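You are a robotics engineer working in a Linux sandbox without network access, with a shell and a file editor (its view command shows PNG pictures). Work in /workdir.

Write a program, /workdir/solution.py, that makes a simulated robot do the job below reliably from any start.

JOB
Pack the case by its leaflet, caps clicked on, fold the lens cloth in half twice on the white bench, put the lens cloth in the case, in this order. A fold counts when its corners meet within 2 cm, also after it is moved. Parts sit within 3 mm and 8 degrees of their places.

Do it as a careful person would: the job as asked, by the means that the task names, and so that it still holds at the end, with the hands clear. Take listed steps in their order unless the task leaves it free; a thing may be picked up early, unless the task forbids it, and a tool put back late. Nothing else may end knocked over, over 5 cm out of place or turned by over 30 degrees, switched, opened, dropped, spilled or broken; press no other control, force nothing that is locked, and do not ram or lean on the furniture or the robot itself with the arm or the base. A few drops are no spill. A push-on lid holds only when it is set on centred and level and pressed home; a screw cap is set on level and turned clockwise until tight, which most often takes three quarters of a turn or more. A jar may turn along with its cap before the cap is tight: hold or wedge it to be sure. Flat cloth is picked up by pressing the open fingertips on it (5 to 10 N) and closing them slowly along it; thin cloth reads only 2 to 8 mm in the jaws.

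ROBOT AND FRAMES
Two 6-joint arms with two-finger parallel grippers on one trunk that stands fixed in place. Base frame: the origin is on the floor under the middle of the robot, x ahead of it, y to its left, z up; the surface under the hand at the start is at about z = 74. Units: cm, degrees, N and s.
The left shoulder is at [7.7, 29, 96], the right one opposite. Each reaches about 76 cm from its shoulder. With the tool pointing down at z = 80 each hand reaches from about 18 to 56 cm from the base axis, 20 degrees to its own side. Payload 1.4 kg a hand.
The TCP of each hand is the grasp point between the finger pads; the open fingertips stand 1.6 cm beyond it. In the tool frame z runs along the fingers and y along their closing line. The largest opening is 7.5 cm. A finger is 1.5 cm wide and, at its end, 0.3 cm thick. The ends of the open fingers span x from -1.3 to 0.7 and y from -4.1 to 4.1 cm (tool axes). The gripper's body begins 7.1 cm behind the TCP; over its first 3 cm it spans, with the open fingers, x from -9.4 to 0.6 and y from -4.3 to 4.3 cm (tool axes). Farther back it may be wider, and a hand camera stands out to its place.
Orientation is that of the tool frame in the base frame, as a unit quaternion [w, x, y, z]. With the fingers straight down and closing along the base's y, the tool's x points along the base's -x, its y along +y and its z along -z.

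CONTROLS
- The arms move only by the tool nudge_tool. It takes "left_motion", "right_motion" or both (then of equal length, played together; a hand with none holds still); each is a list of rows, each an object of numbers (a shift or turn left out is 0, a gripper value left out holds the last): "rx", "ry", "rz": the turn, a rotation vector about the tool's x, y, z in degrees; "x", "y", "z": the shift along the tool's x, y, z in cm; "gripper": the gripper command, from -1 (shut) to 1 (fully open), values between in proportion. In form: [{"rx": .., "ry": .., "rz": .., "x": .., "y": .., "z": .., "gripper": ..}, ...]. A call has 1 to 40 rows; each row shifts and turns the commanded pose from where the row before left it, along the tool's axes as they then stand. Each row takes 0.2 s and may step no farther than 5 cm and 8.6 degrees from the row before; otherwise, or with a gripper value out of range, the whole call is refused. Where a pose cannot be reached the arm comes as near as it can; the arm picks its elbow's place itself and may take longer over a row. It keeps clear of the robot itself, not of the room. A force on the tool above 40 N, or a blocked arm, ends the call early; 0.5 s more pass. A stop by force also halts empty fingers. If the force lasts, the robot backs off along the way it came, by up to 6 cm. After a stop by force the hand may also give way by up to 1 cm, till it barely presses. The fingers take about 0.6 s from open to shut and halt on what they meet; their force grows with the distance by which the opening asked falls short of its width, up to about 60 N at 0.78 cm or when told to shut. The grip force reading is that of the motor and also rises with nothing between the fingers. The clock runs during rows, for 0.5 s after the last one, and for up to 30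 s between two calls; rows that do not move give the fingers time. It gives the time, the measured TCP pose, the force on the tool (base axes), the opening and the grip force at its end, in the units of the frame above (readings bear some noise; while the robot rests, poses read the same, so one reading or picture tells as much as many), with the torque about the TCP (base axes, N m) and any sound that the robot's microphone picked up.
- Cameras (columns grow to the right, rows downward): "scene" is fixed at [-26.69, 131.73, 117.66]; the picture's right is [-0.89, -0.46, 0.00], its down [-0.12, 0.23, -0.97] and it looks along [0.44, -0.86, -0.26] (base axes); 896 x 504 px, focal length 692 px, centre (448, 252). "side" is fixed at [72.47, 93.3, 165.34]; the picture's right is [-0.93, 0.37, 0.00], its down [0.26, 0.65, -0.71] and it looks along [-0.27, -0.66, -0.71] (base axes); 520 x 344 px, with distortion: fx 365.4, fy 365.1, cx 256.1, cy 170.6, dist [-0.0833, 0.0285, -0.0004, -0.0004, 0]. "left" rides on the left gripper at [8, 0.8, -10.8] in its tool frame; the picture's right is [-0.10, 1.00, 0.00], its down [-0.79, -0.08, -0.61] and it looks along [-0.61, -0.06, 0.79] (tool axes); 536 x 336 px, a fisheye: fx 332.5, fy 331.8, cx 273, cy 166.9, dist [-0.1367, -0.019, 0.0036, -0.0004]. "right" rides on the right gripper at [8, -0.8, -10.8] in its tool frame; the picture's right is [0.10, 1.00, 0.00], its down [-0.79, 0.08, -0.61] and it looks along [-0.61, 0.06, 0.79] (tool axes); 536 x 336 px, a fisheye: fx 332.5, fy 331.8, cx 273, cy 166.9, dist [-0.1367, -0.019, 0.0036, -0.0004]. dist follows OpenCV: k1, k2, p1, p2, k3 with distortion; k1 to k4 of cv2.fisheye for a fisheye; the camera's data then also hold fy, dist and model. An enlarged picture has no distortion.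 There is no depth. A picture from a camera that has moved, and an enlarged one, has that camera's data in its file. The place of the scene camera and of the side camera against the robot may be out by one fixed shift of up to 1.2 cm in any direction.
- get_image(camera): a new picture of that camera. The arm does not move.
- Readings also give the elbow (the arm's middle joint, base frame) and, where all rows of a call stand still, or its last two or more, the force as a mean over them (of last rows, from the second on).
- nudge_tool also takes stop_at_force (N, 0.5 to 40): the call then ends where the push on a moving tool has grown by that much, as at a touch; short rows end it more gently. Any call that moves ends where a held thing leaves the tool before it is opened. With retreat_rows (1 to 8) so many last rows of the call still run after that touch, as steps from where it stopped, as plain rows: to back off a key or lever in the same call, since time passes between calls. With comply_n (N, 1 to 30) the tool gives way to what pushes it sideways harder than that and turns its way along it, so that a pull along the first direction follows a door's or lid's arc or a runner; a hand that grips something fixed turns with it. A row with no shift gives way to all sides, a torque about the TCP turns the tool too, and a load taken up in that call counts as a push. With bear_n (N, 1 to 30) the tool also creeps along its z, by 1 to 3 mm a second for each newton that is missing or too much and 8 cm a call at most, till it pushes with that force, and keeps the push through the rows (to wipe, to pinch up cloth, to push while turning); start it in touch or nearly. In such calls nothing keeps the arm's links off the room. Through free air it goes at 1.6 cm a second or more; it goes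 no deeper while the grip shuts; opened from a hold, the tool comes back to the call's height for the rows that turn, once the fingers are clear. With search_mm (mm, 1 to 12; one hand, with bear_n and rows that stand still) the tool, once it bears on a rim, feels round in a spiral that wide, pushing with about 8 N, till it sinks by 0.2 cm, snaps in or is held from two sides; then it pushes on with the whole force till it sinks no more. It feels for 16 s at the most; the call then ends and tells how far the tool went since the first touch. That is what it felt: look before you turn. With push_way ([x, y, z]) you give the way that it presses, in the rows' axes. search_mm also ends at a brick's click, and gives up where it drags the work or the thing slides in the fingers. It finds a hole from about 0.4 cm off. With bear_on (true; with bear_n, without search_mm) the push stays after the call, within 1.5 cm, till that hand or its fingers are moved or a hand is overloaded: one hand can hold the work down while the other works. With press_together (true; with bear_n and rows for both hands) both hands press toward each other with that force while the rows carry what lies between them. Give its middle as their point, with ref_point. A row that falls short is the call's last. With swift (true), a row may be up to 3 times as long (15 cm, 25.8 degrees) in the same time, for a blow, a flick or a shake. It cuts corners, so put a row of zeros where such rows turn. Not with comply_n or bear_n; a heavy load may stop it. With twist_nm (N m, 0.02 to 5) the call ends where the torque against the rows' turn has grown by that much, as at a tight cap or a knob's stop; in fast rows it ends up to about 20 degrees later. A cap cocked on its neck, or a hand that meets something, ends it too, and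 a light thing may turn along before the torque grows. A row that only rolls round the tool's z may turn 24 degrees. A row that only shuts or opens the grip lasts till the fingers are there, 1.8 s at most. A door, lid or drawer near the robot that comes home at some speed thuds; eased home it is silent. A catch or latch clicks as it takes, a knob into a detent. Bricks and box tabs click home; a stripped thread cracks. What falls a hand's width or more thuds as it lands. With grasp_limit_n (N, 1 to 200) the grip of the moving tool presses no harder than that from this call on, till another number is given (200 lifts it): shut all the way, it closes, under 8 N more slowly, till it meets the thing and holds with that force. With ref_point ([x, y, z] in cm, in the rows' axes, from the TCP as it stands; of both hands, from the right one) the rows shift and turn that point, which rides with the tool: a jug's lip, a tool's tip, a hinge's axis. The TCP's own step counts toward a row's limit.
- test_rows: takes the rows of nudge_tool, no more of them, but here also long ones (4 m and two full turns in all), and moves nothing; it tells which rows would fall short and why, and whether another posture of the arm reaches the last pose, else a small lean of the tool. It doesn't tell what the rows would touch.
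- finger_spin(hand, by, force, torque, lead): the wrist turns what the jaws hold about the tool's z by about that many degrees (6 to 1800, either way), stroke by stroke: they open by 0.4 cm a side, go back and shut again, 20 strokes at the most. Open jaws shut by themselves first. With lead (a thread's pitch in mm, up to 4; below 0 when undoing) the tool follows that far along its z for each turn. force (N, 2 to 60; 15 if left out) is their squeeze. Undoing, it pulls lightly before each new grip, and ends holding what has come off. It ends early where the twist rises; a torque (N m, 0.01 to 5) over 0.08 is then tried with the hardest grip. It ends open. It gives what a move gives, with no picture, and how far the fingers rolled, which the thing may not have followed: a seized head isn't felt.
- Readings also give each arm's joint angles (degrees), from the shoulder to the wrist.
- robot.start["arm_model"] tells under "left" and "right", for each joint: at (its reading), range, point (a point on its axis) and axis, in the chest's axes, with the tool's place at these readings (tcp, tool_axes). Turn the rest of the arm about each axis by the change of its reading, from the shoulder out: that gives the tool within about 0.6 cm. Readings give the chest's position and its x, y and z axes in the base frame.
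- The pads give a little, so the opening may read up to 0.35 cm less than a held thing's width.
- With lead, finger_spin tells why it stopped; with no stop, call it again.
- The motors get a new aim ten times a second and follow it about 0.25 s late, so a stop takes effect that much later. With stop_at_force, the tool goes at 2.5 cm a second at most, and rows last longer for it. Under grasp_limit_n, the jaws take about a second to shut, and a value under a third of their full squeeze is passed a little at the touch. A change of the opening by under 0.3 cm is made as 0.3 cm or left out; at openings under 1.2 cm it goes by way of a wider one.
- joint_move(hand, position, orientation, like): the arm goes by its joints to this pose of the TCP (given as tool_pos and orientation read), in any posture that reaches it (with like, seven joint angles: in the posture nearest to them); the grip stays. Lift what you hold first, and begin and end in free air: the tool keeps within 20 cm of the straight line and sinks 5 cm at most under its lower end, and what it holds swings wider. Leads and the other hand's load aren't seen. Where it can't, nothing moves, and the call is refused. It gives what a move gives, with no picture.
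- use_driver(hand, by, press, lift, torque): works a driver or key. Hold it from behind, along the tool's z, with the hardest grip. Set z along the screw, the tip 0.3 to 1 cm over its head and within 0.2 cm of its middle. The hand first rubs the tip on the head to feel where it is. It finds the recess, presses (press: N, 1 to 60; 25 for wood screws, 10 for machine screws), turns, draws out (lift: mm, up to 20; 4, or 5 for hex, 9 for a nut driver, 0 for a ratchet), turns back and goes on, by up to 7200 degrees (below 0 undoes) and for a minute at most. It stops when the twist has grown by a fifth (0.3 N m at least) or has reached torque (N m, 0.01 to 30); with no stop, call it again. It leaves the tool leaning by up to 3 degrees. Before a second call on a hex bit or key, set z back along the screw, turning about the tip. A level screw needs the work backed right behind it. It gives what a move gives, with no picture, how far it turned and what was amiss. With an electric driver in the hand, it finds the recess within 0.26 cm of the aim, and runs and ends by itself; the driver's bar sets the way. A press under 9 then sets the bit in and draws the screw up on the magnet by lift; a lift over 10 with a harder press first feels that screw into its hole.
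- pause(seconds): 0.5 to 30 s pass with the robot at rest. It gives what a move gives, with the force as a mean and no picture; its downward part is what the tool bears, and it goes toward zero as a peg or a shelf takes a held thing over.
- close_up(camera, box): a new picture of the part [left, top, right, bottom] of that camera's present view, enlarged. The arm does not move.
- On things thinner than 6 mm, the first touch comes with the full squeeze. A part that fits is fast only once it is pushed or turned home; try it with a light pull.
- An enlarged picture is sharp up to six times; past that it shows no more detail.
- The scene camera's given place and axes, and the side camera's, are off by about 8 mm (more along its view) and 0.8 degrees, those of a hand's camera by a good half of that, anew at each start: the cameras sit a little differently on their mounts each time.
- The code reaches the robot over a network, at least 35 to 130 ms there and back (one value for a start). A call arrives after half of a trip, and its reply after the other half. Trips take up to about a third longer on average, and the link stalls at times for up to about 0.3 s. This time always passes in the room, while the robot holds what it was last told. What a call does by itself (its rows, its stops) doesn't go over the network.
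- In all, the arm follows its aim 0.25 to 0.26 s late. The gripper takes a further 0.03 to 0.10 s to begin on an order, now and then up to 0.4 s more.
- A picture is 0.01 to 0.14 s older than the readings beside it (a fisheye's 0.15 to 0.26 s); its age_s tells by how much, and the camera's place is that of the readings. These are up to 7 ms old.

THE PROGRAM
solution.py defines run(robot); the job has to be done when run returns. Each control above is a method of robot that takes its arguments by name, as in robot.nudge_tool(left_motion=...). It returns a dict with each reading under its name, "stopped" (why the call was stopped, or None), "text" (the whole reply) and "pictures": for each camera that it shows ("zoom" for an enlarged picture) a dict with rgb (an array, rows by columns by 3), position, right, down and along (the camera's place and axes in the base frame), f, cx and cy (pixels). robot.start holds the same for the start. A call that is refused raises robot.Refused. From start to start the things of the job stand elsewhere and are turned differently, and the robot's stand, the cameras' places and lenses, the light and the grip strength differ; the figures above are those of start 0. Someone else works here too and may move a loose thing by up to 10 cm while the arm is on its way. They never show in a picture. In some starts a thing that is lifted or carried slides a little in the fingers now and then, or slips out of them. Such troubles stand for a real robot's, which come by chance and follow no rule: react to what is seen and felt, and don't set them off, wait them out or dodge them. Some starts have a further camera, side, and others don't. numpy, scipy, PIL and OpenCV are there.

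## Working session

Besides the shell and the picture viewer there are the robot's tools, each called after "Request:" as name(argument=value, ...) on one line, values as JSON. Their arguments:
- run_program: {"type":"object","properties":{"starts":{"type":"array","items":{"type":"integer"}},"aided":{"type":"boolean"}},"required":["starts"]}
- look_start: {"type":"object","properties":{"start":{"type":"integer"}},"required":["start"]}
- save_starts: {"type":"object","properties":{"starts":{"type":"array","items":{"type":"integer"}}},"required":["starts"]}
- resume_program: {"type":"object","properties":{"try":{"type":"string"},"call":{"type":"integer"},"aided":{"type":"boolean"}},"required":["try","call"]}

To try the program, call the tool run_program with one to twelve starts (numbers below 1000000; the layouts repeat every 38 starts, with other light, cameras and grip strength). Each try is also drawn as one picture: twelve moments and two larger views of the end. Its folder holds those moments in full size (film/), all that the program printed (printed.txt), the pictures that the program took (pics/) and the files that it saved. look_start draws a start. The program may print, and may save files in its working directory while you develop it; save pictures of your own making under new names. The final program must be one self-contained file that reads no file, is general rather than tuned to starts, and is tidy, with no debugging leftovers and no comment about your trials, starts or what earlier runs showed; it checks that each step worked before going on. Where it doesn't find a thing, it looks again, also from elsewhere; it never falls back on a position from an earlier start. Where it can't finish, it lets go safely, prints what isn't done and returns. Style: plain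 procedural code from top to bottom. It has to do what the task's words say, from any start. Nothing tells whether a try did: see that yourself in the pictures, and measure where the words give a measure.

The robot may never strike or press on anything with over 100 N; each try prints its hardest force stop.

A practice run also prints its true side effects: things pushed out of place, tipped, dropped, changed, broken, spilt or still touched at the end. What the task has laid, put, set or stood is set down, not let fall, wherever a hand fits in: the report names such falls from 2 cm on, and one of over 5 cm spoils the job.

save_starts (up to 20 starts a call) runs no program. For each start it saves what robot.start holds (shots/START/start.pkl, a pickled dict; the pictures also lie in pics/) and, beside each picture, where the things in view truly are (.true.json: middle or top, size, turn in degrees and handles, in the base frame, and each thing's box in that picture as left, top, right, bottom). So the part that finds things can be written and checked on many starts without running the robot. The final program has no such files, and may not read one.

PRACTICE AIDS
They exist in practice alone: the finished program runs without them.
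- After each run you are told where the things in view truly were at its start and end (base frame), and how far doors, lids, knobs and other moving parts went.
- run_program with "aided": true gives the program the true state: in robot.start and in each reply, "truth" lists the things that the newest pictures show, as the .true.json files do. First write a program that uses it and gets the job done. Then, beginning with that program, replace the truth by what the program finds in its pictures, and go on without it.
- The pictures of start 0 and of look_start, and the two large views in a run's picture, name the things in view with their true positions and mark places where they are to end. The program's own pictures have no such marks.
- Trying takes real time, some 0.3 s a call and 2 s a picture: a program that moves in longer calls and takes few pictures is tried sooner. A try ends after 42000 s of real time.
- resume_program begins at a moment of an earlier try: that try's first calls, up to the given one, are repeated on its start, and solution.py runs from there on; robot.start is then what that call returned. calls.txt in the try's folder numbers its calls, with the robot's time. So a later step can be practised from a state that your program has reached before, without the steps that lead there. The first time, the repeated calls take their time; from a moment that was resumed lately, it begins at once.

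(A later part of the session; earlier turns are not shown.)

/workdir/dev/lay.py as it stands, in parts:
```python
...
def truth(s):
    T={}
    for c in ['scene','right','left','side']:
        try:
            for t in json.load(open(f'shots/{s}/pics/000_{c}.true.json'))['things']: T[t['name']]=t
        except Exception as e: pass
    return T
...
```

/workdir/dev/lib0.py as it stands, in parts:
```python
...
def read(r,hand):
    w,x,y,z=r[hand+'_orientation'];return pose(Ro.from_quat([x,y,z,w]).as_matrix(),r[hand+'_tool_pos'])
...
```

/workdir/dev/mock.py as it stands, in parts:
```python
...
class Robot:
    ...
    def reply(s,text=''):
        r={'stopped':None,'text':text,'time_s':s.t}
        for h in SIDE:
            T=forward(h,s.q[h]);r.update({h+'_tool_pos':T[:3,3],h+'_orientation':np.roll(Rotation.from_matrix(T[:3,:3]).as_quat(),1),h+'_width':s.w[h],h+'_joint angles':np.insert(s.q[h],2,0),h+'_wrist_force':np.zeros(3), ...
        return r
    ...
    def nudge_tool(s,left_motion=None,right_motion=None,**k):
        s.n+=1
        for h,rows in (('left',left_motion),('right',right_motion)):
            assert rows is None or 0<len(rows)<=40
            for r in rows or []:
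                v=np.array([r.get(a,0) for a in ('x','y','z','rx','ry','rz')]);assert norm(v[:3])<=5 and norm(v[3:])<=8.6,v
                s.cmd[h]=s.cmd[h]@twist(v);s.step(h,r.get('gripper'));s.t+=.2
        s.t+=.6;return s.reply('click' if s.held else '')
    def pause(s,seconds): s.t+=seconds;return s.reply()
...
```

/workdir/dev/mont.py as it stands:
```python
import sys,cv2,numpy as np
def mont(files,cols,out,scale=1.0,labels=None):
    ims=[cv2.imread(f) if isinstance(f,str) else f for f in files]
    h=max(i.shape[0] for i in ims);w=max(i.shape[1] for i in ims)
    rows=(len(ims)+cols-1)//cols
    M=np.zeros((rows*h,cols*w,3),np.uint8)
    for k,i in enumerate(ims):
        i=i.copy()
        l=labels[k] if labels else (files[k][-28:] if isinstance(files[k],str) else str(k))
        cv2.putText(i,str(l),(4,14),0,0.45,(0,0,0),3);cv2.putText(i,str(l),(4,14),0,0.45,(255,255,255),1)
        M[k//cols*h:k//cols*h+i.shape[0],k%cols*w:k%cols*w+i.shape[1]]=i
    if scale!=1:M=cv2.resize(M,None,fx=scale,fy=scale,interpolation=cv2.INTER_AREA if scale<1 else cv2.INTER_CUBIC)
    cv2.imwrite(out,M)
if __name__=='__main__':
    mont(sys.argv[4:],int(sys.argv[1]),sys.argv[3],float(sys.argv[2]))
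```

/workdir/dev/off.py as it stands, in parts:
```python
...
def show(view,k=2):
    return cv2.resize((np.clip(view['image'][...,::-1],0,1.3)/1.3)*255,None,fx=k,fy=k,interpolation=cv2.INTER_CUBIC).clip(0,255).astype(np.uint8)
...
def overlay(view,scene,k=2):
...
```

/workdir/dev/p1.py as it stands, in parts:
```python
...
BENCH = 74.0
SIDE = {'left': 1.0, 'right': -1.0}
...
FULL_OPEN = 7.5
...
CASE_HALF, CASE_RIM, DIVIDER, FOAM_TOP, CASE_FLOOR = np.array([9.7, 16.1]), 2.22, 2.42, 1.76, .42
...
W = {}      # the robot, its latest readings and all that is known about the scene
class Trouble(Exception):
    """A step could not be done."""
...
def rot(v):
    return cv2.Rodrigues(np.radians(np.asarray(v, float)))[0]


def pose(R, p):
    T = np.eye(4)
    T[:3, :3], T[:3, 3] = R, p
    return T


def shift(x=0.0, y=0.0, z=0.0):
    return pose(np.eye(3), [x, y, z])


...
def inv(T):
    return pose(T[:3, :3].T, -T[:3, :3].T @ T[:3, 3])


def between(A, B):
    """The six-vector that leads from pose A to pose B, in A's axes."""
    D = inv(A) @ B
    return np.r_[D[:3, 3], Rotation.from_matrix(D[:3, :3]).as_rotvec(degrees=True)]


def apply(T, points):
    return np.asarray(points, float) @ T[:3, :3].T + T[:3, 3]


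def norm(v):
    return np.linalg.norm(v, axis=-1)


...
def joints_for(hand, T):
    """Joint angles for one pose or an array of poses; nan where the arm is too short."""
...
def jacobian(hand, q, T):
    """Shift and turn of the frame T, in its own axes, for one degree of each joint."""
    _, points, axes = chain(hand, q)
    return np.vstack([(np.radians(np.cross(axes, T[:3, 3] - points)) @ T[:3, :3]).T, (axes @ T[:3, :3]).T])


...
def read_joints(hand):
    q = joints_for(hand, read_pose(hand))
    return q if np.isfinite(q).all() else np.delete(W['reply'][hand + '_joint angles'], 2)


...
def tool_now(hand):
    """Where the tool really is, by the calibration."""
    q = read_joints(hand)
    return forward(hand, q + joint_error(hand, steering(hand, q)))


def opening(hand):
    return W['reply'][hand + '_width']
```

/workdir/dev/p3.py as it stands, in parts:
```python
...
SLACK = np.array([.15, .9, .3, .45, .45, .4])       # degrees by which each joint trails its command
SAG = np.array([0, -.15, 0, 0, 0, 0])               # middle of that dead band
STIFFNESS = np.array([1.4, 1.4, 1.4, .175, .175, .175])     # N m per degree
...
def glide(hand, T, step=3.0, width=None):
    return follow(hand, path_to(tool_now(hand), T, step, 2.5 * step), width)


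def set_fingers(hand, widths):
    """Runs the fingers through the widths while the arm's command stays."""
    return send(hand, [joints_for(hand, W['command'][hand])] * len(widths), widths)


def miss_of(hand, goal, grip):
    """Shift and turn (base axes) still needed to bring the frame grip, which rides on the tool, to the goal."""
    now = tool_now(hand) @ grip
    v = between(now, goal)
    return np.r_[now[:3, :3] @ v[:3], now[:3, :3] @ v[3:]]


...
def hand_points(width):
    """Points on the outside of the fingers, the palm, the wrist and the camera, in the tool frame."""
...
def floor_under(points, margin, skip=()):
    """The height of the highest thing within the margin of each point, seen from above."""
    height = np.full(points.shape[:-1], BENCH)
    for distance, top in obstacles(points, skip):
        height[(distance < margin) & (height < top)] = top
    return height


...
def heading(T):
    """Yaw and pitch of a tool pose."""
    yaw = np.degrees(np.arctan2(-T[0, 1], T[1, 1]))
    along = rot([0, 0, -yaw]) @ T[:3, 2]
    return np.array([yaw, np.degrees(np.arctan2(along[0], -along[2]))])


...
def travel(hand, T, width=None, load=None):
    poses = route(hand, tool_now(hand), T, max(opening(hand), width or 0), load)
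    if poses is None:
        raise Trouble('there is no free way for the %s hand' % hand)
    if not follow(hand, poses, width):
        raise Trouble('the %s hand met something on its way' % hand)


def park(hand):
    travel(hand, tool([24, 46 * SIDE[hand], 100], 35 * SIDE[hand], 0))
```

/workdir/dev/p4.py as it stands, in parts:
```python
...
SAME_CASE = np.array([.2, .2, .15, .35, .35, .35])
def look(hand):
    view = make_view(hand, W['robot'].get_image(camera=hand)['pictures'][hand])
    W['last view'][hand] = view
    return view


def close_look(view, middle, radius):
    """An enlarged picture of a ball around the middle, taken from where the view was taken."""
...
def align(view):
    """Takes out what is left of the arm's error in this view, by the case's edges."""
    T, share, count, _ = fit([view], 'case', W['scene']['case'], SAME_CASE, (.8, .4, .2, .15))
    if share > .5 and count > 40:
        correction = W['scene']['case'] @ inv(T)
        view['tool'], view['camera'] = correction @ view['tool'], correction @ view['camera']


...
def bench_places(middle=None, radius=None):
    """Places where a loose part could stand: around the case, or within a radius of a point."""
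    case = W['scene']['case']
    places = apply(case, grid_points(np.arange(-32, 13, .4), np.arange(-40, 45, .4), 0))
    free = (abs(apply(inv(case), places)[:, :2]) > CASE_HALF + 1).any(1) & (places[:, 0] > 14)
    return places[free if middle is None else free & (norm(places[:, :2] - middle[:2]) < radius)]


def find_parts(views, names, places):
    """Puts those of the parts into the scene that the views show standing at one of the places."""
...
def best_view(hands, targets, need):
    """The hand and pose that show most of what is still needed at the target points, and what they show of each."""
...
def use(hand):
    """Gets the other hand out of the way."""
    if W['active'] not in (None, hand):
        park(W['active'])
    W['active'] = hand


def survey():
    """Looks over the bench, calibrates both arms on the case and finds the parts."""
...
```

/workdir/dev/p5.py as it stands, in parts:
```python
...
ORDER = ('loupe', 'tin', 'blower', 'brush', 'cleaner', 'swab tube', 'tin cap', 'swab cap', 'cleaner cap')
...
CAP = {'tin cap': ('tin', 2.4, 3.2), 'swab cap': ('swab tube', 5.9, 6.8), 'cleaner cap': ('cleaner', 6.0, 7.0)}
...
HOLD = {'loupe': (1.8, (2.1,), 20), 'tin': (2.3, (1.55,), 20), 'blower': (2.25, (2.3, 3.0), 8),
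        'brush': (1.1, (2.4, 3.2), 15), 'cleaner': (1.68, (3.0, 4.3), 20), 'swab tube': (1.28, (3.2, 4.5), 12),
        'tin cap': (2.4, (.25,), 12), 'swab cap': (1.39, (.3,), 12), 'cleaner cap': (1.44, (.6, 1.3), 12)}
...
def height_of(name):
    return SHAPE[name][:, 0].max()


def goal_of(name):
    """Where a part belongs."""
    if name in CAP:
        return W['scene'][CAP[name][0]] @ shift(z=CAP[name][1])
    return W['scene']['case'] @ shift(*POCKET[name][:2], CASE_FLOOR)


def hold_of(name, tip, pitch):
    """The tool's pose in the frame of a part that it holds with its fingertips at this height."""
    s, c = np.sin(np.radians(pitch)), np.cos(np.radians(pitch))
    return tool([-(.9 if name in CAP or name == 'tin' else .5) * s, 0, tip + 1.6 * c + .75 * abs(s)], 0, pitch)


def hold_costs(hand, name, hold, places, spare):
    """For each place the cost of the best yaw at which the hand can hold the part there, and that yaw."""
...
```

```bash
cd /workdir/dev; cat > p6.py <<'E'


def upright(T, yaw):
    return pose(rot([0, 0, yaw]), T[:3, 3])


def see_part(views, name, guess, spread, reaches=(1, .6, .3, .15, .15)):
    """The part's pose in the views, or None if they do not show it near the guess."""
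    T, share, count, _ = fit(views, name, guess, spread, reaches)
    return T if share > .45 and count > 15 else None


def look_at(hand, name):
    """A picture and a close look at a part."""
    view = look(hand)
    return [view, close_look(view, apply(W['scene'][name], [0, 0, height_of(name) / 2 - .5]), height_of(name) / 2 + 3)]


def find_again(names):
    """Seeks parts that are not where they were: first near there, then all over the bench."""
    middle = W['scene'][names[0]][:3, 3] if names[0] in W['scene'] else None
    views = []
    for places in ([bench_places(middle, 13)] if middle is not None else []) + [bench_places()]:
        targets = places[::37] + [0, 0, 2]
        need = np.ones(len(targets))
        for _ in range(3 if len(places) < 5000 else 6):
            hand, T, worth = best_view(SIDE, targets, need)
            use(hand)
            travel(hand, T, FULL_OPEN)
            views.append(look(hand))
            align(views[-1])
            need = need * (1 - .8 * worth)
            find_parts(views, names, places)
            if all(name in W['scene'] for name in names):
                return
    raise Trouble('the %s is not to be found' % ' and the '.join(n for n in names if n not in W['scene']))


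def holds(hand, name):
    return -.9 < opening(hand) - 2 * HOLD[name][0] < .7


def pick(hand, name, hold, yaw):
    """Takes a standing part. Gives its pose in the tool frame, or None if it was not where it had been."""
    width, planned = 2 * HOLD[name][0] + 2, W['scene'][name]
    back = np.clip((height_of(name) + 2.8 - hold[2, 3]) / -hold[2, 2], 4, 9)
    above = upright(planned, yaw) @ hold @ shift(z=-back)
    cloud = apply(above, hand_points(width))
    travel(hand, shift(z=max(0, (floor_under(cloud, 1.2) + 1.2 - cloud[:, 2]).max())) @ above, width)
    for rise, spread in ((1.0, .8), (0, .3)):
        seen = see_part(look_at(hand, name), name, W['scene'][name], [spread, spread, .15, .001, .001, .001])
        if seen is None or norm(seen[:3, 3] - planned[:3, 3]) > 1.5:
            return None
        W['scene'][name] = seen
        T = shift(z=rise) @ upright(seen, yaw) @ hold
        if rise:
            travel(hand, T)
        else:
            glide(hand, T, .5)
        settle(hand, T, within=(.3, .3, .3, 3, 3, 5) if rise else (.12, .12, .12, 1.2, 1.2, 5))
    grip = inv(tool_now(hand)) @ upright(seen, yaw)
    grip[1, 3] = 0
    W['squeeze'][hand] = HOLD[name][2]
    set_fingers(hand, [0, 0])
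    return grip


def see_held(hand, name, grip, goal_from):
    """The held part's pose in the tool frame and its goal, both as the hand's camera sees them now."""
    W['scene'][name] = tool_now(hand) @ grip
    views, scene = look_at(hand, name), dict(W['scene'])
    held = see_part(views, name, W['scene'][name], [.4, .2, .4, 1, 6, .001])
    if held is None:
        raise Trouble('the %s is not seen in the fingers' % name)
    W['scene'][name] = scene[name] = held
    case, share, _, _ = fit(views, 'case', scene['case'], SAME_CASE, (.8, .4, .2, .15))
    if share > .4:
        W['scene'] = {n: T if n == name else case @ inv(scene['case']) @ T for n, T in scene.items()}
    if name in CAP:
        base = CAP[name][0]
        seen = see_part(views, base, W['scene'][base], [.08, .08, .05, 1.5, 1.5, .001], (.4, .2, .15))
        W['scene'][base] = W['scene'][base] if seen is None else seen
    goal, W['scene'] = goal_from(name), scene
    return inv(views[0]['tool']) @ held, goal


def rise_over(hand, grip, goal):
    return (tool_now(hand) @ grip)[2, 3] - goal[2, 3]


def press(hand, grip, force):
    """Pushes the frame grip straight down with the force: each joint leads by its share of the load."""
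    now = tool_now(hand)
    lever = np.degrees(jacobian(hand, joints_for(hand, now), shift(*(now @ grip)[:3, 3]))[2]) / 100
    lead = -force * lever / STIFFNESS
    start, end = joints_for(hand, W['command'][hand]), read_joints(hand) + SAG + lead + SLACK * np.tanh(lead)
    return send(hand, [start + (end - start) * k for k in (.34, .67, 1, 1)])


def insert(hand, name, grip, yaw):
    """Sets the held part into its pocket or onto its neck. Gives the grip and the goal as last seen."""
    entry = CAP[name][2] - CAP[name][1] if name in CAP else FOAM_TOP - CASE_FLOOR
    over = height_of(CAP[name][0]) - CAP[name][1] if name in CAP else entry
    travel(hand, shift(z=over + 1.2) @ upright(goal_of(name), yaw) @ inv(grip), load=(name, grip))
    for attempt in range(6):
        for rise in (entry + .45, entry + .3):
            grip, goal = see_held(hand, name, grip, goal_of)
            goal = upright(goal, yaw)
            if rise_over(hand, grip, goal) > rise + .5:
                settle(hand, shift(z=over + .7) @ goal, grip, (.2, .2, .5, 2, 2, 6), 3)
                glide(hand, shift(z=rise) @ goal @ inv(grip), .5)
            settle(hand, shift(z=rise) @ goal, grip, (.07, .07, .2, 1.5, 1.5, 6))
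        glide(hand, shift(z=-.3) @ goal @ inv(grip), .3)
        if name in CAP or rise_over(hand, grip, goal) < entry - .6:
            return grip, goal
        glide(hand, shift(z=entry + .6) @ goal @ inv(grip), .5)
    raise Trouble('the %s does not go in' % name)


def click_on(hand, name, grip, goal):
    """Presses a held cap harder and harder till it clicks."""
    W['heard'] = ''
    for force in range(4, 33, 4):
        press(hand, grip, force)
        if 'click' in W['heard']:
            break
    press(hand, grip, 0)
    return 'click' in W['heard']


def let_go(hand, name):
    """Opens the fingers a little and lifts them off the part."""
    set_fingers(hand, [2 * HOLD[name][0] + .9] * 2)
    W['squeeze'][hand] = 200
    T = tool_now(hand)
    glide(hand, shift(z=W['scene'][name][2, 3] + height_of(name) + 2.5 - T[2, 3]) @ T @ shift(z=-1), 1)


def set_down(hand, name, grip, place):
    """Stands the held part on the bench."""
    travel(hand, shift(z=1.2) @ place @ inv(grip), load=(name, grip))
    grip, _ = see_held(hand, name, grip, lambda _: place)
    settle(hand, shift(z=.6) @ place, grip, (.5, .5, .3, 1.2, 1.2, 8))
    glide(hand, shift(z=-.3) @ place @ inv(grip), .3)
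    W['scene'][name] = shift(*(tool_now(hand) @ grip)[:2, 3], BENCH)
    let_go(hand, name)


def pack(name):
    for attempt in range(6):
        goal = goal_of(name)
        hand, hold, yaw, end_yaw, end = plan_move(name, goal)
        use(hand)
        grip = pick(hand, name, hold, yaw)
        if grip is None:
            find_again([name])
            continue
        if not holds(hand, name):
            raise Trouble('missed')
        if end is not goal:
            set_down(hand, name, grip, upright(end, end_yaw))
            continue
        grip, goal = insert(hand, name, grip, end_yaw)
        if name in CAP:
            click_on(hand, name, grip, goal)
        W['scene'][name] = goal_of(name)
        let_go(hand, name)
        look_at(hand, name)
        return
E
cat > dbg.py <<'E'


import pickle,os,time,traceback,inspect,sys
np.set_printoptions(precision=2,suppress=True,linewidth=180)
LOG=open('log.txt','w');VIEWS=[];CALLS=[]
def log(*a): print(*a,file=LOG,flush=True)
def begin(robot):
    W.update({'robot':robot,'reply':robot.start,'scene':{},'offset':{h:np.zeros(6) for h in SIDE},'drift':{h:np.zeros(3) for h in SIDE},'mount':{h:np.eye(4) for h in SIDE},'command':{},'squeeze':{h:200 for h in SIDE},'heard':'','last view':{},'open view':{},'active':None})
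def pack_view(v):
    v={k:a for k,a in v.items() if k not in('free','hulls')};v['image']=cv2.imencode('.png',(v['image']*v['white']).round().astype(np.uint8))[1];return v
def who(k=2): return sys._getframe(k).f_code.co_name
_make_view=make_view
def make_view(*a):
    v=_make_view(*a);v['id']=len(VIEWS);v['scene']=dict(W['scene']);v['n']=len(CALLS);VIEWS.append(pack_view(v));CALLS.append(None);return v
_call=call
def call(tool_name,**a):
    r=_call(tool_name,**a);CALLS.append({k:v for k,v in r.items() if k not in('pictures','truth')})
    extra=[l for l in r['text'].split('\n') if l.strip() and not l.startswith(('left_','right_','chest','time_s'))]
    if r['stopped'] or extra: log('   !',len(CALLS),r['stopped'],' '.join(extra)[:200])
    return r
_send=send
def send(hand,*a,**k):
    ok=_send(hand,*a,**k);CALLS[-1]['cmd']=(hand,joints_for(hand,W['command'][hand]),who());return ok
_fit=fit
def fit(views,name,guess,spread,reaches):
    r=_fit(views,name,guess,spread,reaches)
    if who() not in('see_case','align','find_parts'): log(f'   fit v{views[0].get("id")} {name} {r[1]:.2f} {r[2]}',between(guess,r[0]),who(3 if who()=='see_part' else 2))
    return r
_settle=settle
def settle(hand,goal,grip=np.eye(4),*a,**k):
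    n=len(CALLS);ok=_settle(hand,goal,grip,*a,**k);log('   settle',ok,len(CALLS)-n,miss_of(hand,goal,grip));return ok
_plan_move=plan_move
def plan_move(name,goal):
    r=_plan_move(name,goal);log(len(CALLS),W['reply']['time_s'],'PLAN',name,r[0],'pitch',heading(r[1])[1].round(),'z',r[1][2,3].round(1),r[2],r[3],'' if r[4] is goal else r[4][:3,3]);return r
_rise_over=rise_over
def rise_over(hand,*a):
    r=_rise_over(hand,*a);log('   rise',round(r,2),'w',opening(hand),W['reply'][hand+'_gripper_force']);return r
def dump():
    pickle.dump((VIEWS,{k:W[k] for k in W if k in('scene','offset','mount','drift','cloth','edge')},CALLS),open('d.pkl','wb'))
E
cat > x4.py <<'E'
_press=press
def press(hand,grip,force):
    A=tool_now(hand)@grip;ok=_press(hand,grip,force);B=tool_now(hand)@grip;d=between(A,B)
    log('   press',force,A[:3,:3]@d[:3],A[:3,:3]@d[3:],'F',np.array(W['reply'][hand+'_wrist_force']),np.array(W['reply'][hand+'_moment']));return ok
def run(robot):
    begin(robot)
    try:
        survey()
        for name in ORDER: pack(name)
        park(W['active'])
    except Exception: log(traceback.format_exc());print('FAILED',traceback.format_exc()[-150:])
    dump()
E
./mk.sh p1.py p2.py p3.py p4.py p5.py p6.py dbg.py x4.py; time python3 mock.py 4; head -c 3000 /tmp/mock/log.txt; tail -12 /tmp/mock/log.txt
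```

```text
FAILED                                                                                                   ~~~~~~~~~~^^^^^^^^^^^^^^^^
KeyError: 'right_moment'

MOCK 4 done 82 calls 179 s sim 43 s real
34 50.80000000000016 PLAN loupe left pitch 35.0 z 3.8 -60.0 -50.0 
   fit v15 loupe 0.95 591 [-0.03  0.02  0.01 -0.   -0.    0.  ] pick
   settle True 0 [-0.03 -0.02 -0.    0.    0.    0.04]
   fit v17 loupe 0.95 589 [-0.    0.01  0.   -0.   -0.    0.  ] pick
   settle True 0 [-0.03 -0.02 -0.    0.    0.    0.04]
   ! 42 None click
   ! 43 None click
   fit v19 loupe 0.93 513 [ 0.   -0.   -0.    0.03 -0.03  0.  ] see_held
   fit v19 case 1.00 382 [-0.02  0.02  0.01  0.02 -0.    0.01] see_held
   rise 2.53 w 4.1000000000000005 0
   settle True 0 [-0.02  0.02 -0.49  0.    0.05 -0.  ]
   ! 46 None click
   settle True 0 [-0.   -0.    0.   -0.02  0.02 -0.  ]
   fit v21 loupe 0.93 514 [ 0.    0.   -0.   -0.01  0.    0.  ] see_held
   fit v21 case 1.00 377 [-0.02  0.02  0.01  0.02 -0.01  0.03] see_held
   rise 1.79 w 4.1000000000000005 0
   settle True 0 [-0.   -0.   -0.15 -0.02  0.01 -0.  ]
   ! 49 None click
   rise 0.0 w 4.1000000000000005 0
53 66.2000000000003 PLAN tin right pitch 28.0 z 3.3 0.0 40.0 
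   fit v25 tin 1.00 356 [-0.04 -0.01  0.    0.    0.   -0.  ] pick
   settle True 0 [-0.   -0.01 -0.   -0.05  0.01 -0.05]
   fit v27 tin 1.00 637 [ 0.01 -0.   -0.01 -0.   -0.    0.  ] pick
   settle True 0 [-0.   -0.01 -0.   -0.05  0.01 -0.05]
   ! 62 None click
   ! 63 None click
   fit v29 tin 1.00 540 [ 0.   -0.01 -0.    0.   -0.01 -0.  ] see_held
   fit v29 case 1.00 227 [-0.    0.    0.01 -0.01 -0.01  0.01] see_held
   rise 2.53 w 4.5 0
   settle True 0 [-0.01  0.01 -0.49 -0.01  0.01  0.  ]
   ! 66 None click
   settle True 0 [-0.    0.01 -0.   -0.    0.    0.  ]
   fit v31 tin 1.00 541 [-0.    0.   -0.    0.01  0.02  0.  ] see_held
   fit v31 case 1.00 213 [-0.01 -0.    0.01  0.01 -0.01 -0.01] see_held
   rise 1.78 w 4.5 0
   settle True 0 [-0.01  0.   -0.14  0.01 -0.02 -0.  ]
   ! 69 None click
   rise -0.01 w 4.5 0
73 90.6000000000005 PLAN blower right pitch 10.0 z 4.7 -30.0 20.0 
   fit v35 blower 1.00 446 [-0.02 -0.04 -0.01 -0.   -0.   -0.  ] pick
   settle True 0 [-0.   -0.01  0.    0.03 -0.01  0.04]
   fit v37 blower 1.00 498 [ 0.01 -0.01 -0.    0.    0.   -0.  ] pick
   settle True 0 [-0.   -0.01  0.    0.03 -0.01  0.04]
   ! 81 None click
   ! 82 None click
   fit v39 blower 0.99 408 [-0.   -0.01  0.    0.01 -0.01 -0.  ] see_held
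   fit v39 case 1.00 292 [ 0.01 -0.    0.   -0.01  0.01 -0.  ] see_held
   rise 2.54 w 4.4 0
   ! 85 None click
   settle True 1 [-0.    0.   -0.02  0.05 -0.15  0.  ]
   ! 86 None click
   settle True 0 [ 0.    0.    0.   -0.01 -0.    0.  ]
   fit v41 blower 0.99 409 [0.   0.   0.   0.   0.01 0.  ] see_held
   fit v41 case 1.00 280 [ 0.02 -0.    0.    0.01  0.02  0.01] see_held
   rise 1.79 w 4.4 0
   settle True 0 [-0.   -0.   -0.15 -0.01 -0.01  0.  ]
   ! 89 None click
   rise -0.0 w 4.4 0
93 109.80000000000064 PLAN brush right pitch 20.0 z 5.0 0.0 30.0 
   fit v45 brush 1.00 387 [-0.01 -0.01 -0.   -0.    0.    0.  ] pick
   settle True 0 [-0.    0.02 -0.    0.08  0.    0.04]
   fit v47 brush 1.00 414 [ 0. -0.                       ~~~~^^^^^^
  File "/workdir/solution.py", line 1144, in pack
    click_on(hand, name, grip, goal)
    ~~~~~~~~^^^^^^^^^^^^^^^^^^^^^^^^
  File "/workdir/solution.py", line 1103, in click_on
    press(hand, grip, force)
    ~~~~~^^^^^^^^^^^^^^^^^^^
  File "/workdir/solution.py", line 1191, in press
    log('   press',force,A[:3,:3]@d[:3],A[:3,:3]@d[3:],'F',np.array(W['reply'][hand+'_wrist_force']),np.array(W['reply'][hand+'_moment']));return ok
                                                                                                              ~~~~~~~~~~^^^^^^^^^^^^^^^^
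KeyError: 'right_moment'

real	0m43.088s
user	1m2.268s
sys	0m1.647s
```

```bash
cd /workdir/dev; sed -i "s/h+'_gripper_force':0}/h+'_gripper_force':0,h+'_moment':np.zeros(3)}/; s/return s.reply('click' if s.held else '')/return s.reply('click' if any('cap' in n and s.scene[n][2,3]<s.floor(n,s.scene[n])+.02 and s.scene[n][2,3]>76 for n,_ in s.held.values()) else '')/" mock.py; timeout 300 python3 mock.py 12; tail -3 /tmp/mock/log.txt
```

```text
FAILED ~~~~~~~^^^^^^^^^
  File "/workdir/solution.py", line 475, in motor_angles
    raise Trouble('a pose is out of reach')
Trouble: a pose is out of reach

MOCK 12 done 129 calls 251 s sim 51 s real
    raise Trouble('a pose is out of reach')
Trouble: a pose is out of reach
```

Request:
run_program(starts=[4,12])

```text
start 4: the program ran to its end; ended at 147 s after 127 calls; force stops 0; side effects: ck loupe is still touched; picture: runs/017_start4/film.png
truly, at the start (base frame, cm): polish tin middle [31.2, -34.3, 75.6], turned -82.0 degrees; eye loupe middle [37.9, -22.4, 75.8], turned -93.0 degrees; lens brush middle [37.7, -28.2, 77.8], turned 51.0 degrees; dust blower middle [34.0, -43.2, 78.6], turned 106.0 degrees; swab tube middle [38.0, -8.8, 77.5], turned -84.0 degrees; lens cleaner middle [29.7, -26.4, 78.1], turned -116.0 degrees; cleaner cap middle [36.3, -3.0, 75.3], turned 171.0 degrees; swab cap middle [28.4, -4.0, 74.7], turned -64.0 degrees; polish cap middle [29.4, -19.3, 74.6], turned -78.0 degrees; lens cloth middle [47.6, 25.7, 74.0], its own corners [[33.2, 40.5, 74.1], [32.8, 12.4, 74.1], [61.1, 11.4, 74.1], [61.6, 39.5, 74.1]], 100% lying open; white bench top [59.0, -1.5, 74.0], turned -90.0 degrees; case top [53.0, -25.9, 74.5], turned -90.0 degrees; blue case middle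 [53.0, -19.5, 75.2], turned -90.0 degrees
truly, at the end (base frame, cm): polish tin middle [31.2, -34.3, 75.6], turned -82.0 degrees; eye loupe middle [47.8, -14.2, 77.8], turned -84.0 degrees; lens brush middle [37.7, -28.2, 77.8], turned 51.0 degrees; dust blower middle [34.0, -43.2, 78.6], turned 106.0 degrees; swab tube middle [38.0, -8.8, 77.5], turned -84.0 degrees; lens cleaner middle [29.7, -26.4, 78.1], turned -116.0 degrees; cleaner cap middle [36.3, -3.0, 75.3], turned 171.0 degrees; swab cap middle [28.4, -4.0, 74.7], turned -64.0 degrees; polish cap middle [29.4, -19.3, 74.6], turned -78.0 degrees; lens cloth middle [47.6, 25.7, 74.0], its own corners [[33.2, 40.5, 74.1], [32.8, 12.4, 74.1], [61.1, 11.4, 74.1], [61.6, 39.5, 74.1]], 100% lying open; white bench top [59.0, -1.5, 74.0], turned -90.0 degrees; case top [53.0, -25.9, 74.5], turned -90.0 degrees; blue case middle [53.0, -19.5, 75.2], turned -90.0 degrees; leaflet middle [78.7, -11.6, 87.3], turned -82.0 degrees
FAILED ^^^^^^^^^^^
  File "solution.py", line 1096, in insert
    raise Trouble('the %s does not go in' % name)
<run_path>.Trouble: the loupe does not go in

start 12: the program ran to its end; ended at 175 s after 150 calls; force stops 0; side effects: ck loupe is still touched; picture: runs/017_start12/film.png
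truly, at the start (base frame, cm): polish tin middle [42.8, -15.7, 75.6], turned -30.0 degrees; eye loupe middle [41.6, -27.3, 75.8], turned 99.0 degrees; lens brush middle [47.8, 4.4, 77.8], turned 3.0 degrees; dust blower middle [36.0, -39.6, 78.6], turned 112.0 degrees; swab tube middle [44.6, -1.5, 77.5], turned 168.0 degrees; lens cleaner middle [33.0, 14.7, 78.1], turned -159.0 degrees; cleaner cap middle [32.9, 5.9, 75.3], turned -23.0 degrees; swab cap middle [36.2, -4.7, 74.7], turned 178.0 degrees; polish cap middle [33.5, -20.4, 74.6], turned 3.0 degrees; lens cloth middle [52.6, 25.4, 74.0], its own corners [[35.6, 37.1, 74.1], [40.8, 9.4, 74.1], [68.7, 14.1, 74.1], [63.6, 41.8, 74.1]], 100% lying open; white bench top [64.0, 3.5, 74.0], turned -90.0 degrees; case top [58.0, -20.9, 74.5], turned -90.0 degrees; blue case middle [58.0, -14.5, 75.2], turned -90.0 degrees
truly, at the end (base frame, cm): polish tin middle [42.8, -15.7, 75.6], turned -30.0 degrees; eye loupe middle [51.8, -7.7, 77.8], turned 150.0 degrees; lens brush middle [47.8, 4.4, 77.8], turned 3.0 degrees; dust blower middle [36.0, -39.6, 78.6], turned 112.0 degrees; swab tube middle [44.6, -1.5, 77.5], turned 168.0 degrees; lens cleaner middle [33.0, 14.7, 78.1], turned -159.0 degrees; cleaner cap middle [32.9, 5.9, 75.3], turned -23.0 degrees; swab cap middle [36.2, -4.7, 74.7], turned 178.0 degrees; polish cap middle [33.5, -20.4, 74.6], turned 3.0 degrees; lens cloth middle [52.6, 25.4, 74.0], its own corners [[35.6, 37.1, 74.1], [40.8, 9.4, 74.1], [68.7, 14.1, 74.1], [63.6, 41.8, 74.1]], 100% lying open; white bench top [64.0, 3.5, 74.0], turned -90.0 degrees; case top [58.0, -20.9, 74.5], turned -90.0 degrees; blue case middle [58.0, -14.5, 75.2], turned -90.0 degrees; leaflet middle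 [83.9, -10.6, 87.3], turned -84.0 degrees
FAILED ^^^^^^^^^^^
  File "solution.py", line 1096, in insert
    raise Trouble('the %s does not go in' % name)
<run_path>.Trouble: the loupe does not go in
```

```bash
cd /workdir; head -32 runs/017_start4/log.txt; head -30 runs/017_start12/log.txt; cat > dev/sv.py <<'E'
"""python3 dev/sv.py RUN id id ... : views with the scene as believed then"""
import sys;sys.path.insert(0,'dev')
exec(open('dev/off.py').read())
def load(run):
    V,K,C=pickle.load(open(glob.glob(f'runs/{run}*')[0]+'/d.pkl','rb'));W.update(K)
    def get(i):
        v=dict(V[i]);v['image']=cv2.imdecode(v['image'],1).astype(np.float32)/np.float32(v['white']);return v
    return V,get,C
if __name__=='__main__':
    V,get,C=load(sys.argv[1]);ims=[]
    for a in sys.argv[2:]:
        v=get(int(a.rstrip('p')));im=show(v,1) if a[-1]=='p' else overlay(v,v['scene'],1)
        ims.append(cv2.resize(im,None,fx=336/im.shape[0],fy=336/im.shape[0],interpolation=cv2.INTER_AREA))
    rows=[[]]
    for im in ims:
        if sum(i.shape[1] for i in rows[-1])+im.shape[1]>1760: rows.append([])
        rows[-1].append(im)
    w=max(sum(i.shape[1] for i in r) for r in rows)
    cv2.imwrite('v/a.png',np.vstack([np.pad(np.hstack(r),((0,0),(0,w-sum(i.shape[1] for i in r)),(0,0))) for r in rows]))
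E
```

```text
   ! 3 None left joints allow a turn about the tool's z of: [120.0, -130.0]
   ! 4 None right joints allow a turn about the tool's z of: [100.0, -140.0]
   ! 6 None right joints allow a turn about the tool's z of: [130.0, -110.0]
   ! 8 None right joints allow a turn about the tool's z of: [140.0, -100.0]
   ! 10 None right joints allow a turn about the tool's z of: [70.0, -170.0]
   ! 12 None right joints allow a turn about the tool's z of: [110.0, -130.0]
   ! 14 None right joints allow a turn about the tool's z of: [130.0, -110.0]
   ! 16 None right joints allow a turn about the tool's z of: [170.0, -70.0]
   ! 18 None right joints allow a turn about the tool's z of: [230.0, -10.0]
   ! 20 None right joints allow a turn about the tool's z of: [130.0, -110.0]
   ! 21 None left joints allow a turn about the tool's z of: [140.0, -100.0]
   ! 23 None left joints allow a turn about the tool's z of: [90.0, -150.0]
   ! 25 None left joints allow a turn about the tool's z of: [160.0, -80.0]
   ! 27 None left joints allow a turn about the tool's z of: [140.0, -100.0]
   ! 29 None left joints allow a turn about the tool's z of: [170.0, -60.0]
   ! 31 None left joints allow a turn about the tool's z of: [110.0, -130.0]
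   ! 33 None left joints allow a turn about the tool's z of: [50.0, -190.0]
34 60.6 PLAN loupe left pitch 35.0 z 3.8 -60.0 -50.0 
   ! 35 None left joints allow a turn about the tool's z of: [120.0, -120.0]
   fit v15 loupe 0.80 503 [ 0.01 -0.12  0.09 -0.    0.    0.  ] pick
   ! 38 None left joints allow a turn about the tool's z of: [120.0, -120.0]
   ! 39 None left joints allow a turn about the tool's z of: [120.0, -120.0]
   settle True 1 [ 0.01 -0.23  0.27  0.08 -0.25  0.32]
   fit v17 loupe 0.81 504 [ 0.01  0.    0.09 -0.    0.    0.  ] pick
   ! 42 None left joints allow a turn about the tool's z of: [120.0, -120.0]
   ! 43 None left joints allow a turn about the tool's z of: [120.0, -120.0]
   ! 44 None left joints allow a turn about the tool's z of: [110.0, -120.0]
   ! 45 None left joints allow a turn about the tool's z of: [120.0, -120.0]
   settle True 3 [-0.11 -0.03  0.03  0.43 -0.04  0.48]
   ! 46 None left joints allow a turn about the tool's z of: [120.0, -120.0]
   ! 47 None left joints allow a turn about the tool's z of: [110.0, -120.0]
   fit v19 loupe 0.79 425 [-0.29  0.05 -0.29 -0.6  -0.42 -0.  ] see_held
   ! 3 None left joints allow a turn about the tool's z of: [120.0, -130.0]
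   ! 4 None right joints allow a turn about the tool's z of: [100.0, -140.0]
   ! 6 None right joints allow a turn about the tool's z of: [120.0, -120.0]
   ! 8 None right joints allow a turn about the tool's z of: [130.0, -100.0]
   ! 10 None right joints allow a turn about the tool's z of: [60.0, -170.0]
   ! 12 None right joints allow a turn about the tool's z of: [110.0, -130.0]
   ! 14 None right joints allow a turn about the tool's z of: [120.0, -120.0]
   ! 16 None right joints allow a turn about the tool's z of: [190.0, -50.0]
   ! 18 None right joints allow a turn about the tool's z of: [210.0, -30.0]
   ! 20 None right joints allow a turn about the tool's z of: [130.0, -120.0]
   ! 21 None left joints allow a turn about the tool's z of: [130.0, -110.0]
   ! 23 None left joints allow a turn about the tool's z of: [80.0, -160.0]
   ! 25 None left joints allow a turn about the tool's z of: [150.0, -90.0]
   ! 27 None left joints allow a turn about the tool's z of: [130.0, -110.0]
   ! 29 None left joints allow a turn about the tool's z of: [160.0, -70.0]
   ! 31 None left joints allow a turn about the tool's z of: [90.0, -140.0]
   ! 33 None left joints allow a turn about the tool's z of: [40.0, -200.0]
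34 59.7 PLAN loupe right pitch 10.0 z 3.8 0.0 50.0 
   ! 35 None left joints allow a turn about the tool's z of: [110.0, -130.0]
   ! 36 None right joints allow a turn about the tool's z of: [120.0, -130.0]
   fit v15 loupe 0.78 456 [-0.01  0.09 -0.26 -0.   -0.    0.  ] pick
   ! 39 None right joints allow a turn about the tool's z of: [120.0, -130.0]
   settle True 0 [ 0.05 -0.03 -0.13 -0.18  0.14  0.12]
   fit v17 loupe 0.77 463 [-0.06 -0.    0.01 -0.   -0.    0.  ] pick
   ! 42 None right joints allow a turn about the tool's z of: [120.0, -120.0]
   settle True 0 [ 0.03  0.05  0.02 -0.08  0.13  0.24]
   ! 43 None right joints allow a turn about the tool's z of: [120.0, -120.0]
   ! 44 None right joints allow a turn about the tool's z of: [140.0, -90.0]
   fit v19 loupe 0.77 327 [-0.    0.11  0.34  0.61 -0.36 -0.  ] see_held
   fit v19 case 0.84 328 [-0.03  0.03  0.01  0.53 -0.03  0.17] see_held
```

```bash
cd /workdir; sed -i "s/l.startswith(('left_','right_','chest','time_s'))/l.startswith(('left_','right_','chest','time_s','left joints allow','right joints allow'))/" dev/dbg.py; grep -v 'joints allow' runs/017_start4/log.txt | sed -n 6,28p; echo; grep -v 'joints allow' runs/017_start12/log.txt | sed -n 6,22p; python3 dev/sv.py 017_start4 19 20 21 22 22p 23 24 24p
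```

```text
   fit v19 loupe 0.79 425 [-0.29  0.05 -0.29 -0.6  -0.42 -0.  ] see_held
   fit v19 case 0.85 370 [ 0.01  0.19 -0.11 -0.66  0.06  0.15] see_held
   rise 2.55 w 3.52 17.2
   settle True 1 [ 0.05 -0.01 -0.09  0.23  0.52  0.9 ]
   settle True 2 [-0.01 -0.05 -0.    0.03 -0.17  0.  ]
   fit v21 loupe 0.76 400 [-0.6   0.02  0.37  0.05  1.91  0.  ] see_held
   fit v21 case 0.84 361 [ 0.08  0.1   0.12 -0.72 -0.06  0.21] see_held
   rise 1.95 w 3.52 16.9
   settle True 5 [-0.03 -0.01 -0.16  0.   -1.   -1.14]
   rise 1.39 w 3.52 17.1
   fit v23 loupe 0.74 376 [-0.07 -0.03  0.01  0.11  2.34  0.  ] see_held
   fit v23 case 0.76 327 [-0.09  0.09  0.15 -0.43  0.36 -0.03] see_held
   rise 1.56 w 3.52 17.1
   settle True 4 [ 0.03 -0.02  0.09 -1.47 -1.13  0.78]
   fit v25 loupe 0.76 386 [-0.05  0.08 -0.06  0.02  0.25 -0.  ] see_held
   fit v25 case 0.84 368 [ 0.02  0.07  0.12 -0.69 -0.1   0.12] see_held
   rise 1.76 w 3.52 17.1
   settle False 8 [ 0.    0.02 -0.08 -1.21 -1.73 -0.03]
   rise 1.32 w 3.52 16.8
   fit v27 loupe 0.73 356 [-0.19  0.02  0.05  0.11  2.04  0.  ] see_held
   fit v27 case 0.88 381 [ 0.06  0.08  0.2  -0.71 -0.12  0.18] see_held
   rise 1.6 w 3.52 17.1
   settle True 0 [-0.03 -0.02  0.19 -1.39 -1.08 -0.05]

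   fit v19 loupe 0.77 327 [-0.    0.11  0.34  0.61 -0.36 -0.  ] see_held
   fit v19 case 0.84 328 [-0.03  0.03  0.01  0.53 -0.03  0.17] see_held
   rise 2.78 w 3.47 19.4
   settle True 1 [-0.17  0.05 -0.23 -0.33  0.17  0.25]
   settle True 3 [ 0.06  0.03  0.14 -0.49 -0.35 -1.37]
   fit v21 loupe 0.88 379 [-0.53 -0.07  0.34 -0.57  2.75 -0.  ] see_held
   fit v21 case 0.87 290 [-0.02  0.01  0.06  0.58 -0.05  0.16] see_held
   rise 1.93 w 3.47 19.2
   settle True 4 [-0.05 -0.04  0.05  0.81 -0.85 -0.47]
   rise 1.5 w 3.47 18.6
   fit v23 loupe 0.82 359 [-0.08 -0.1   0.14 -1.67 -0.14 -0.  ] see_held
   fit v23 case 0.86 293 [-0.08 -0.08 -0.01  0.57  0.05  0.03] see_held
   rise 1.77 w 3.47 19.1
   settle False 8 [ 0.03  0.06 -0.02  0.35  1.67 -0.45]
   fit v25 loupe 0.76 301 [-0.26 -0.04  0.09 -0.    1.49  0.  ] see_held
   fit v25 case 0.80 309 [ 0.01 -0.2   0.02  0.65 -0.1  -0.07] see_held
   rise 1.86 w 3.47 19.0
```

View /workdir/v/a.png

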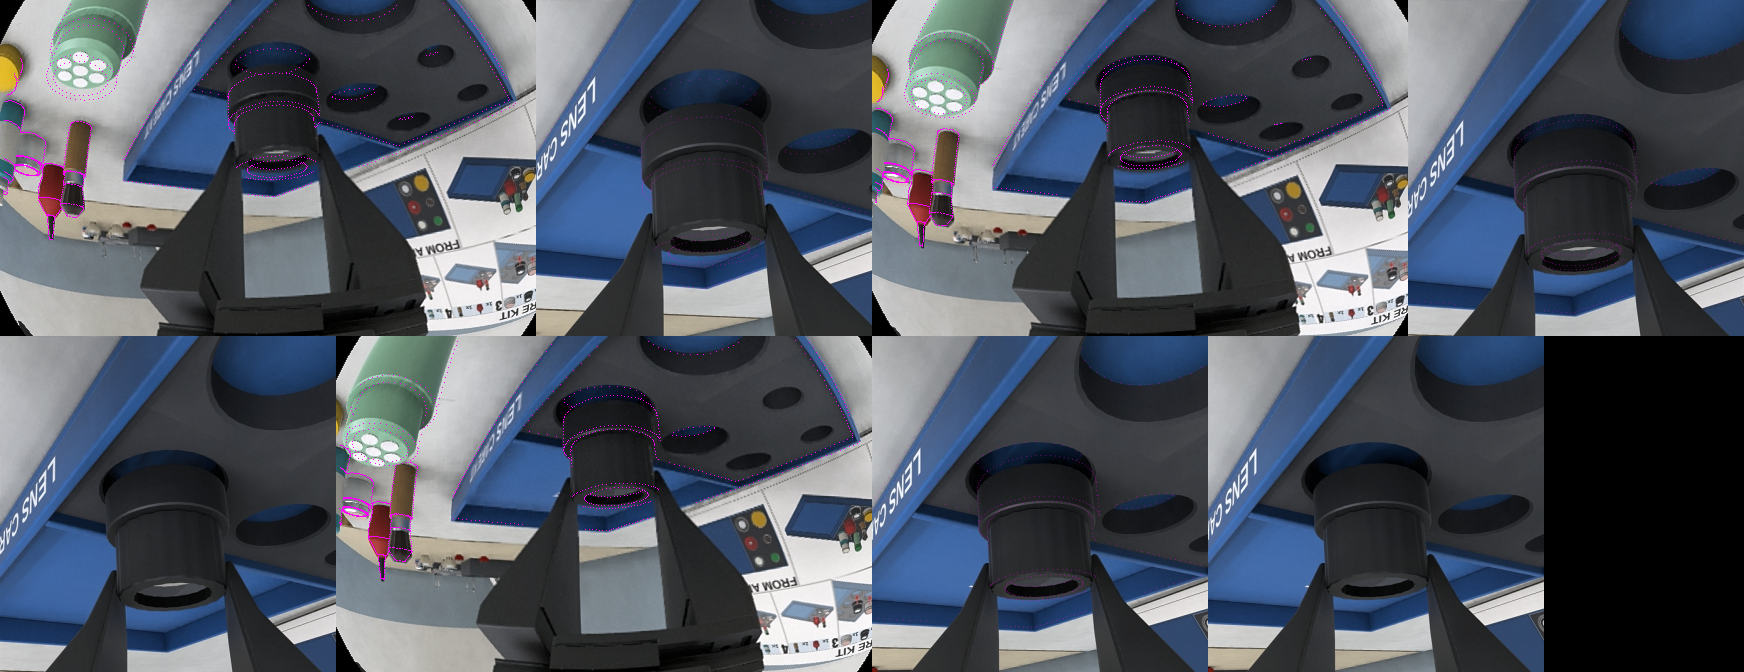

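```bash
cd /workdir/dev; cat > x5.py <<'E'
def run(robot):
    begin(robot)
    try:
        survey()
        for name in ORDER:
          for pitch in (5,38):
            opts=[]
            for hand in SIDE:
                hold=hold_of(name,HOLD[name][1][-1],pitch);c,y=hold_costs(hand,name,hold,[W['scene'][name][:3,3]],2);opts.append((c[0]+.05*(hand!=W['active']),hand,y[0]))
            c,hand,yaw=min(opts)
            if c>.8: continue
            use(hand);log('DATA',name,hand,pitch,len(VIEWS))
            grip=pick(hand,name,hold,yaw)
            if grip is None: continue
            T=tool_now(hand);look_at(hand,name);glide(hand,shift(z=1.5)@T,.5);W['scene'][name]=tool_now(hand)@grip;look_at(hand,name);log('   width',opening(hand))
            glide(hand,shift(z=-.2)@T,.5);W['scene'][name]=shift(*(tool_now(hand)@grip)[:2,3],BENCH);let_go(hand,name)
        park(W['active'])
    except Exception: log(traceback.format_exc());print('FAILED',traceback.format_exc()[-150:])
    dump()
E
./mk.sh p1.py p2.py p3.py p4.py p5.py p6.py dbg.py x5.py; cd ..; python3 -c "
import sys;sys.path.insert(0,'dev')
from lay import truth
for n,t in truth(4).items(): print(n,t.get('size'))"
```

```text
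polish tin [4.6, 4.6, 3.2]
eye loupe [4.2, 4.2, 3.6]
lens brush [2.3, 2.3, 7.6]
dust blower [4.5, 4.5, 9.2]
swab tube [2.6, 2.6, 6.9]
lens cleaner [3.4, 3.4, 8.2]
cleaner cap [2.9, 2.9, 2.6]
swab cap [2.8, 2.8, 1.4]
polish cap [4.8, 4.8, 1.2]
lens cloth None
white bench [119.0, 68.0]
case [18.4, 18.4]
blue case [32.2, 19.4, 2.4]
```

Request:
run_program(starts=[12,9])

```text
start 12: the program ran to its end; ended at 399 s after 346 calls; force stops 0; side effects: none; picture: runs/018_start12/film.png
truly, at the start (base frame, cm): polish tin middle [42.8, -15.7, 75.6], turned -30.0 degrees; eye loupe middle [41.6, -27.3, 75.8], turned 99.0 degrees; lens brush middle [47.8, 4.4, 77.8], turned 3.0 degrees; dust blower middle [36.0, -39.6, 78.6], turned 112.0 degrees; swab tube middle [44.6, -1.5, 77.5], turned 168.0 degrees; lens cleaner middle [33.0, 14.7, 78.1], turned -159.0 degrees; cleaner cap middle [32.9, 5.9, 75.3], turned -23.0 degrees; swab cap middle [36.2, -4.7, 74.7], turned 178.0 degrees; polish cap middle [33.5, -20.4, 74.6], turned 3.0 degrees; lens cloth middle [52.6, 25.4, 74.0], its own corners [[35.6, 37.1, 74.1], [40.8, 9.4, 74.1], [68.7, 14.1, 74.1], [63.6, 41.8, 74.1]], 100% lying open; white bench top [64.0, 3.5, 74.0], turned -90.0 degrees; case top [58.0, -20.9, 74.5], turned -90.0 degrees; blue case middle [58.0, -14.5, 75.2], turned -90.0 degrees
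truly, at the end (base frame, cm): polish tin middle [42.9, -15.8, 75.6], turned -37.0 degrees; eye loupe middle [41.9, -27.3, 75.8], turned 99.0 degrees; lens brush middle [48.0, 4.2, 77.8], turned 4.0 degrees; dust blower middle [36.0, -39.6, 78.6], turned 111.0 degrees; swab tube middle [44.9, -1.5, 77.5], turned 168.0 degrees; lens cleaner middle [33.2, 14.5, 78.1], turned -159.0 degrees; cleaner cap middle [32.6, 5.9, 75.3], turned -23.0 degrees; swab cap middle [36.1, -4.2, 74.7], turned 177.0 degrees; polish cap middle [33.7, -20.4, 74.6], turned 3.0 degrees; lens cloth middle [52.6, 25.4, 74.0], its own corners [[35.6, 37.1, 74.1], [40.8, 9.4, 74.1], [68.7, 14.1, 74.1], [63.6, 41.8, 74.1]], 100% lying open; white bench top [64.0, 3.5, 74.0], turned -90.0 degrees; case top [58.0, -20.9, 74.5], turned -90.0 degrees

start 9: the program ran to its end; ended at 364 s after 341 calls; force stops 0; side effects: none; picture: runs/018_start9/film.png
truly, at the start (base frame, cm): polish tin middle [53.3, -41.5, 75.6], turned -95.0 degrees; eye loupe middle [44.3, -42.1, 75.8], turned -132.0 degrees; lens brush middle [38.7, -37.8, 77.8], turned -90.0 degrees; dust blower middle [41.2, -32.2, 78.6], turned -104.0 degrees; swab tube middle [43.7, -1.0, 77.5], turned 175.0 degrees; lens cleaner middle [43.8, -10.0, 78.1], turned -67.0 degrees; cleaner cap middle [37.1, -3.0, 75.3], turned 165.0 degrees; swab cap middle [37.5, -13.6, 74.7], turned -15.0 degrees; polish cap middle [40.8, -20.0, 74.6], turned -3.0 degrees; lens cloth middle [46.6, 22.4, 74.0], its own corners [[30.4, 35.2, 74.1], [33.7, 7.2, 74.1], [61.9, 10.1, 74.1], [58.6, 38.0, 74.1]], 100% lying open; white bench top [64.0, -1.5, 74.0], turned -90.0 degrees; case top [58.0, -25.9, 74.5], turned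 -90.0 degrees; blue case middle [58.0, -19.5, 75.2], turned -90.0 degrees
truly, at the end (base frame, cm): polish tin middle [55.4, -41.2, 75.6], turned -94.0 degrees; eye loupe middle [38.7, -45.1, 75.8], turned -133.0 degrees; lens brush middle [39.1, -37.8, 77.8], turned -90.0 degrees; dust blower middle [40.9, -32.1, 78.6], turned -104.0 degrees; swab tube middle [44.0, -0.8, 77.5], turned 175.0 degrees; lens cleaner middle [44.1, -9.9, 78.1], turned -67.0 degrees; cleaner cap middle [37.1, -2.8, 75.3], turned 165.0 degrees; swab cap middle [37.6, -13.6, 74.7], turned -15.0 degrees; polish cap middle [40.8, -19.9, 74.6], turned -3.0 degrees; lens cloth middle [46.6, 22.4, 74.0], its own corners [[30.4, 35.2, 74.1], [33.7, 7.2, 74.1], [61.9, 10.1, 74.1], [58.6, 38.0, 74.1]], 100% lying open; white bench top [64.0, -1.5, 74.0], turned -90.0 degrees; case top [58.0, -25.9, 74.5], turned -90.0 degrees
```

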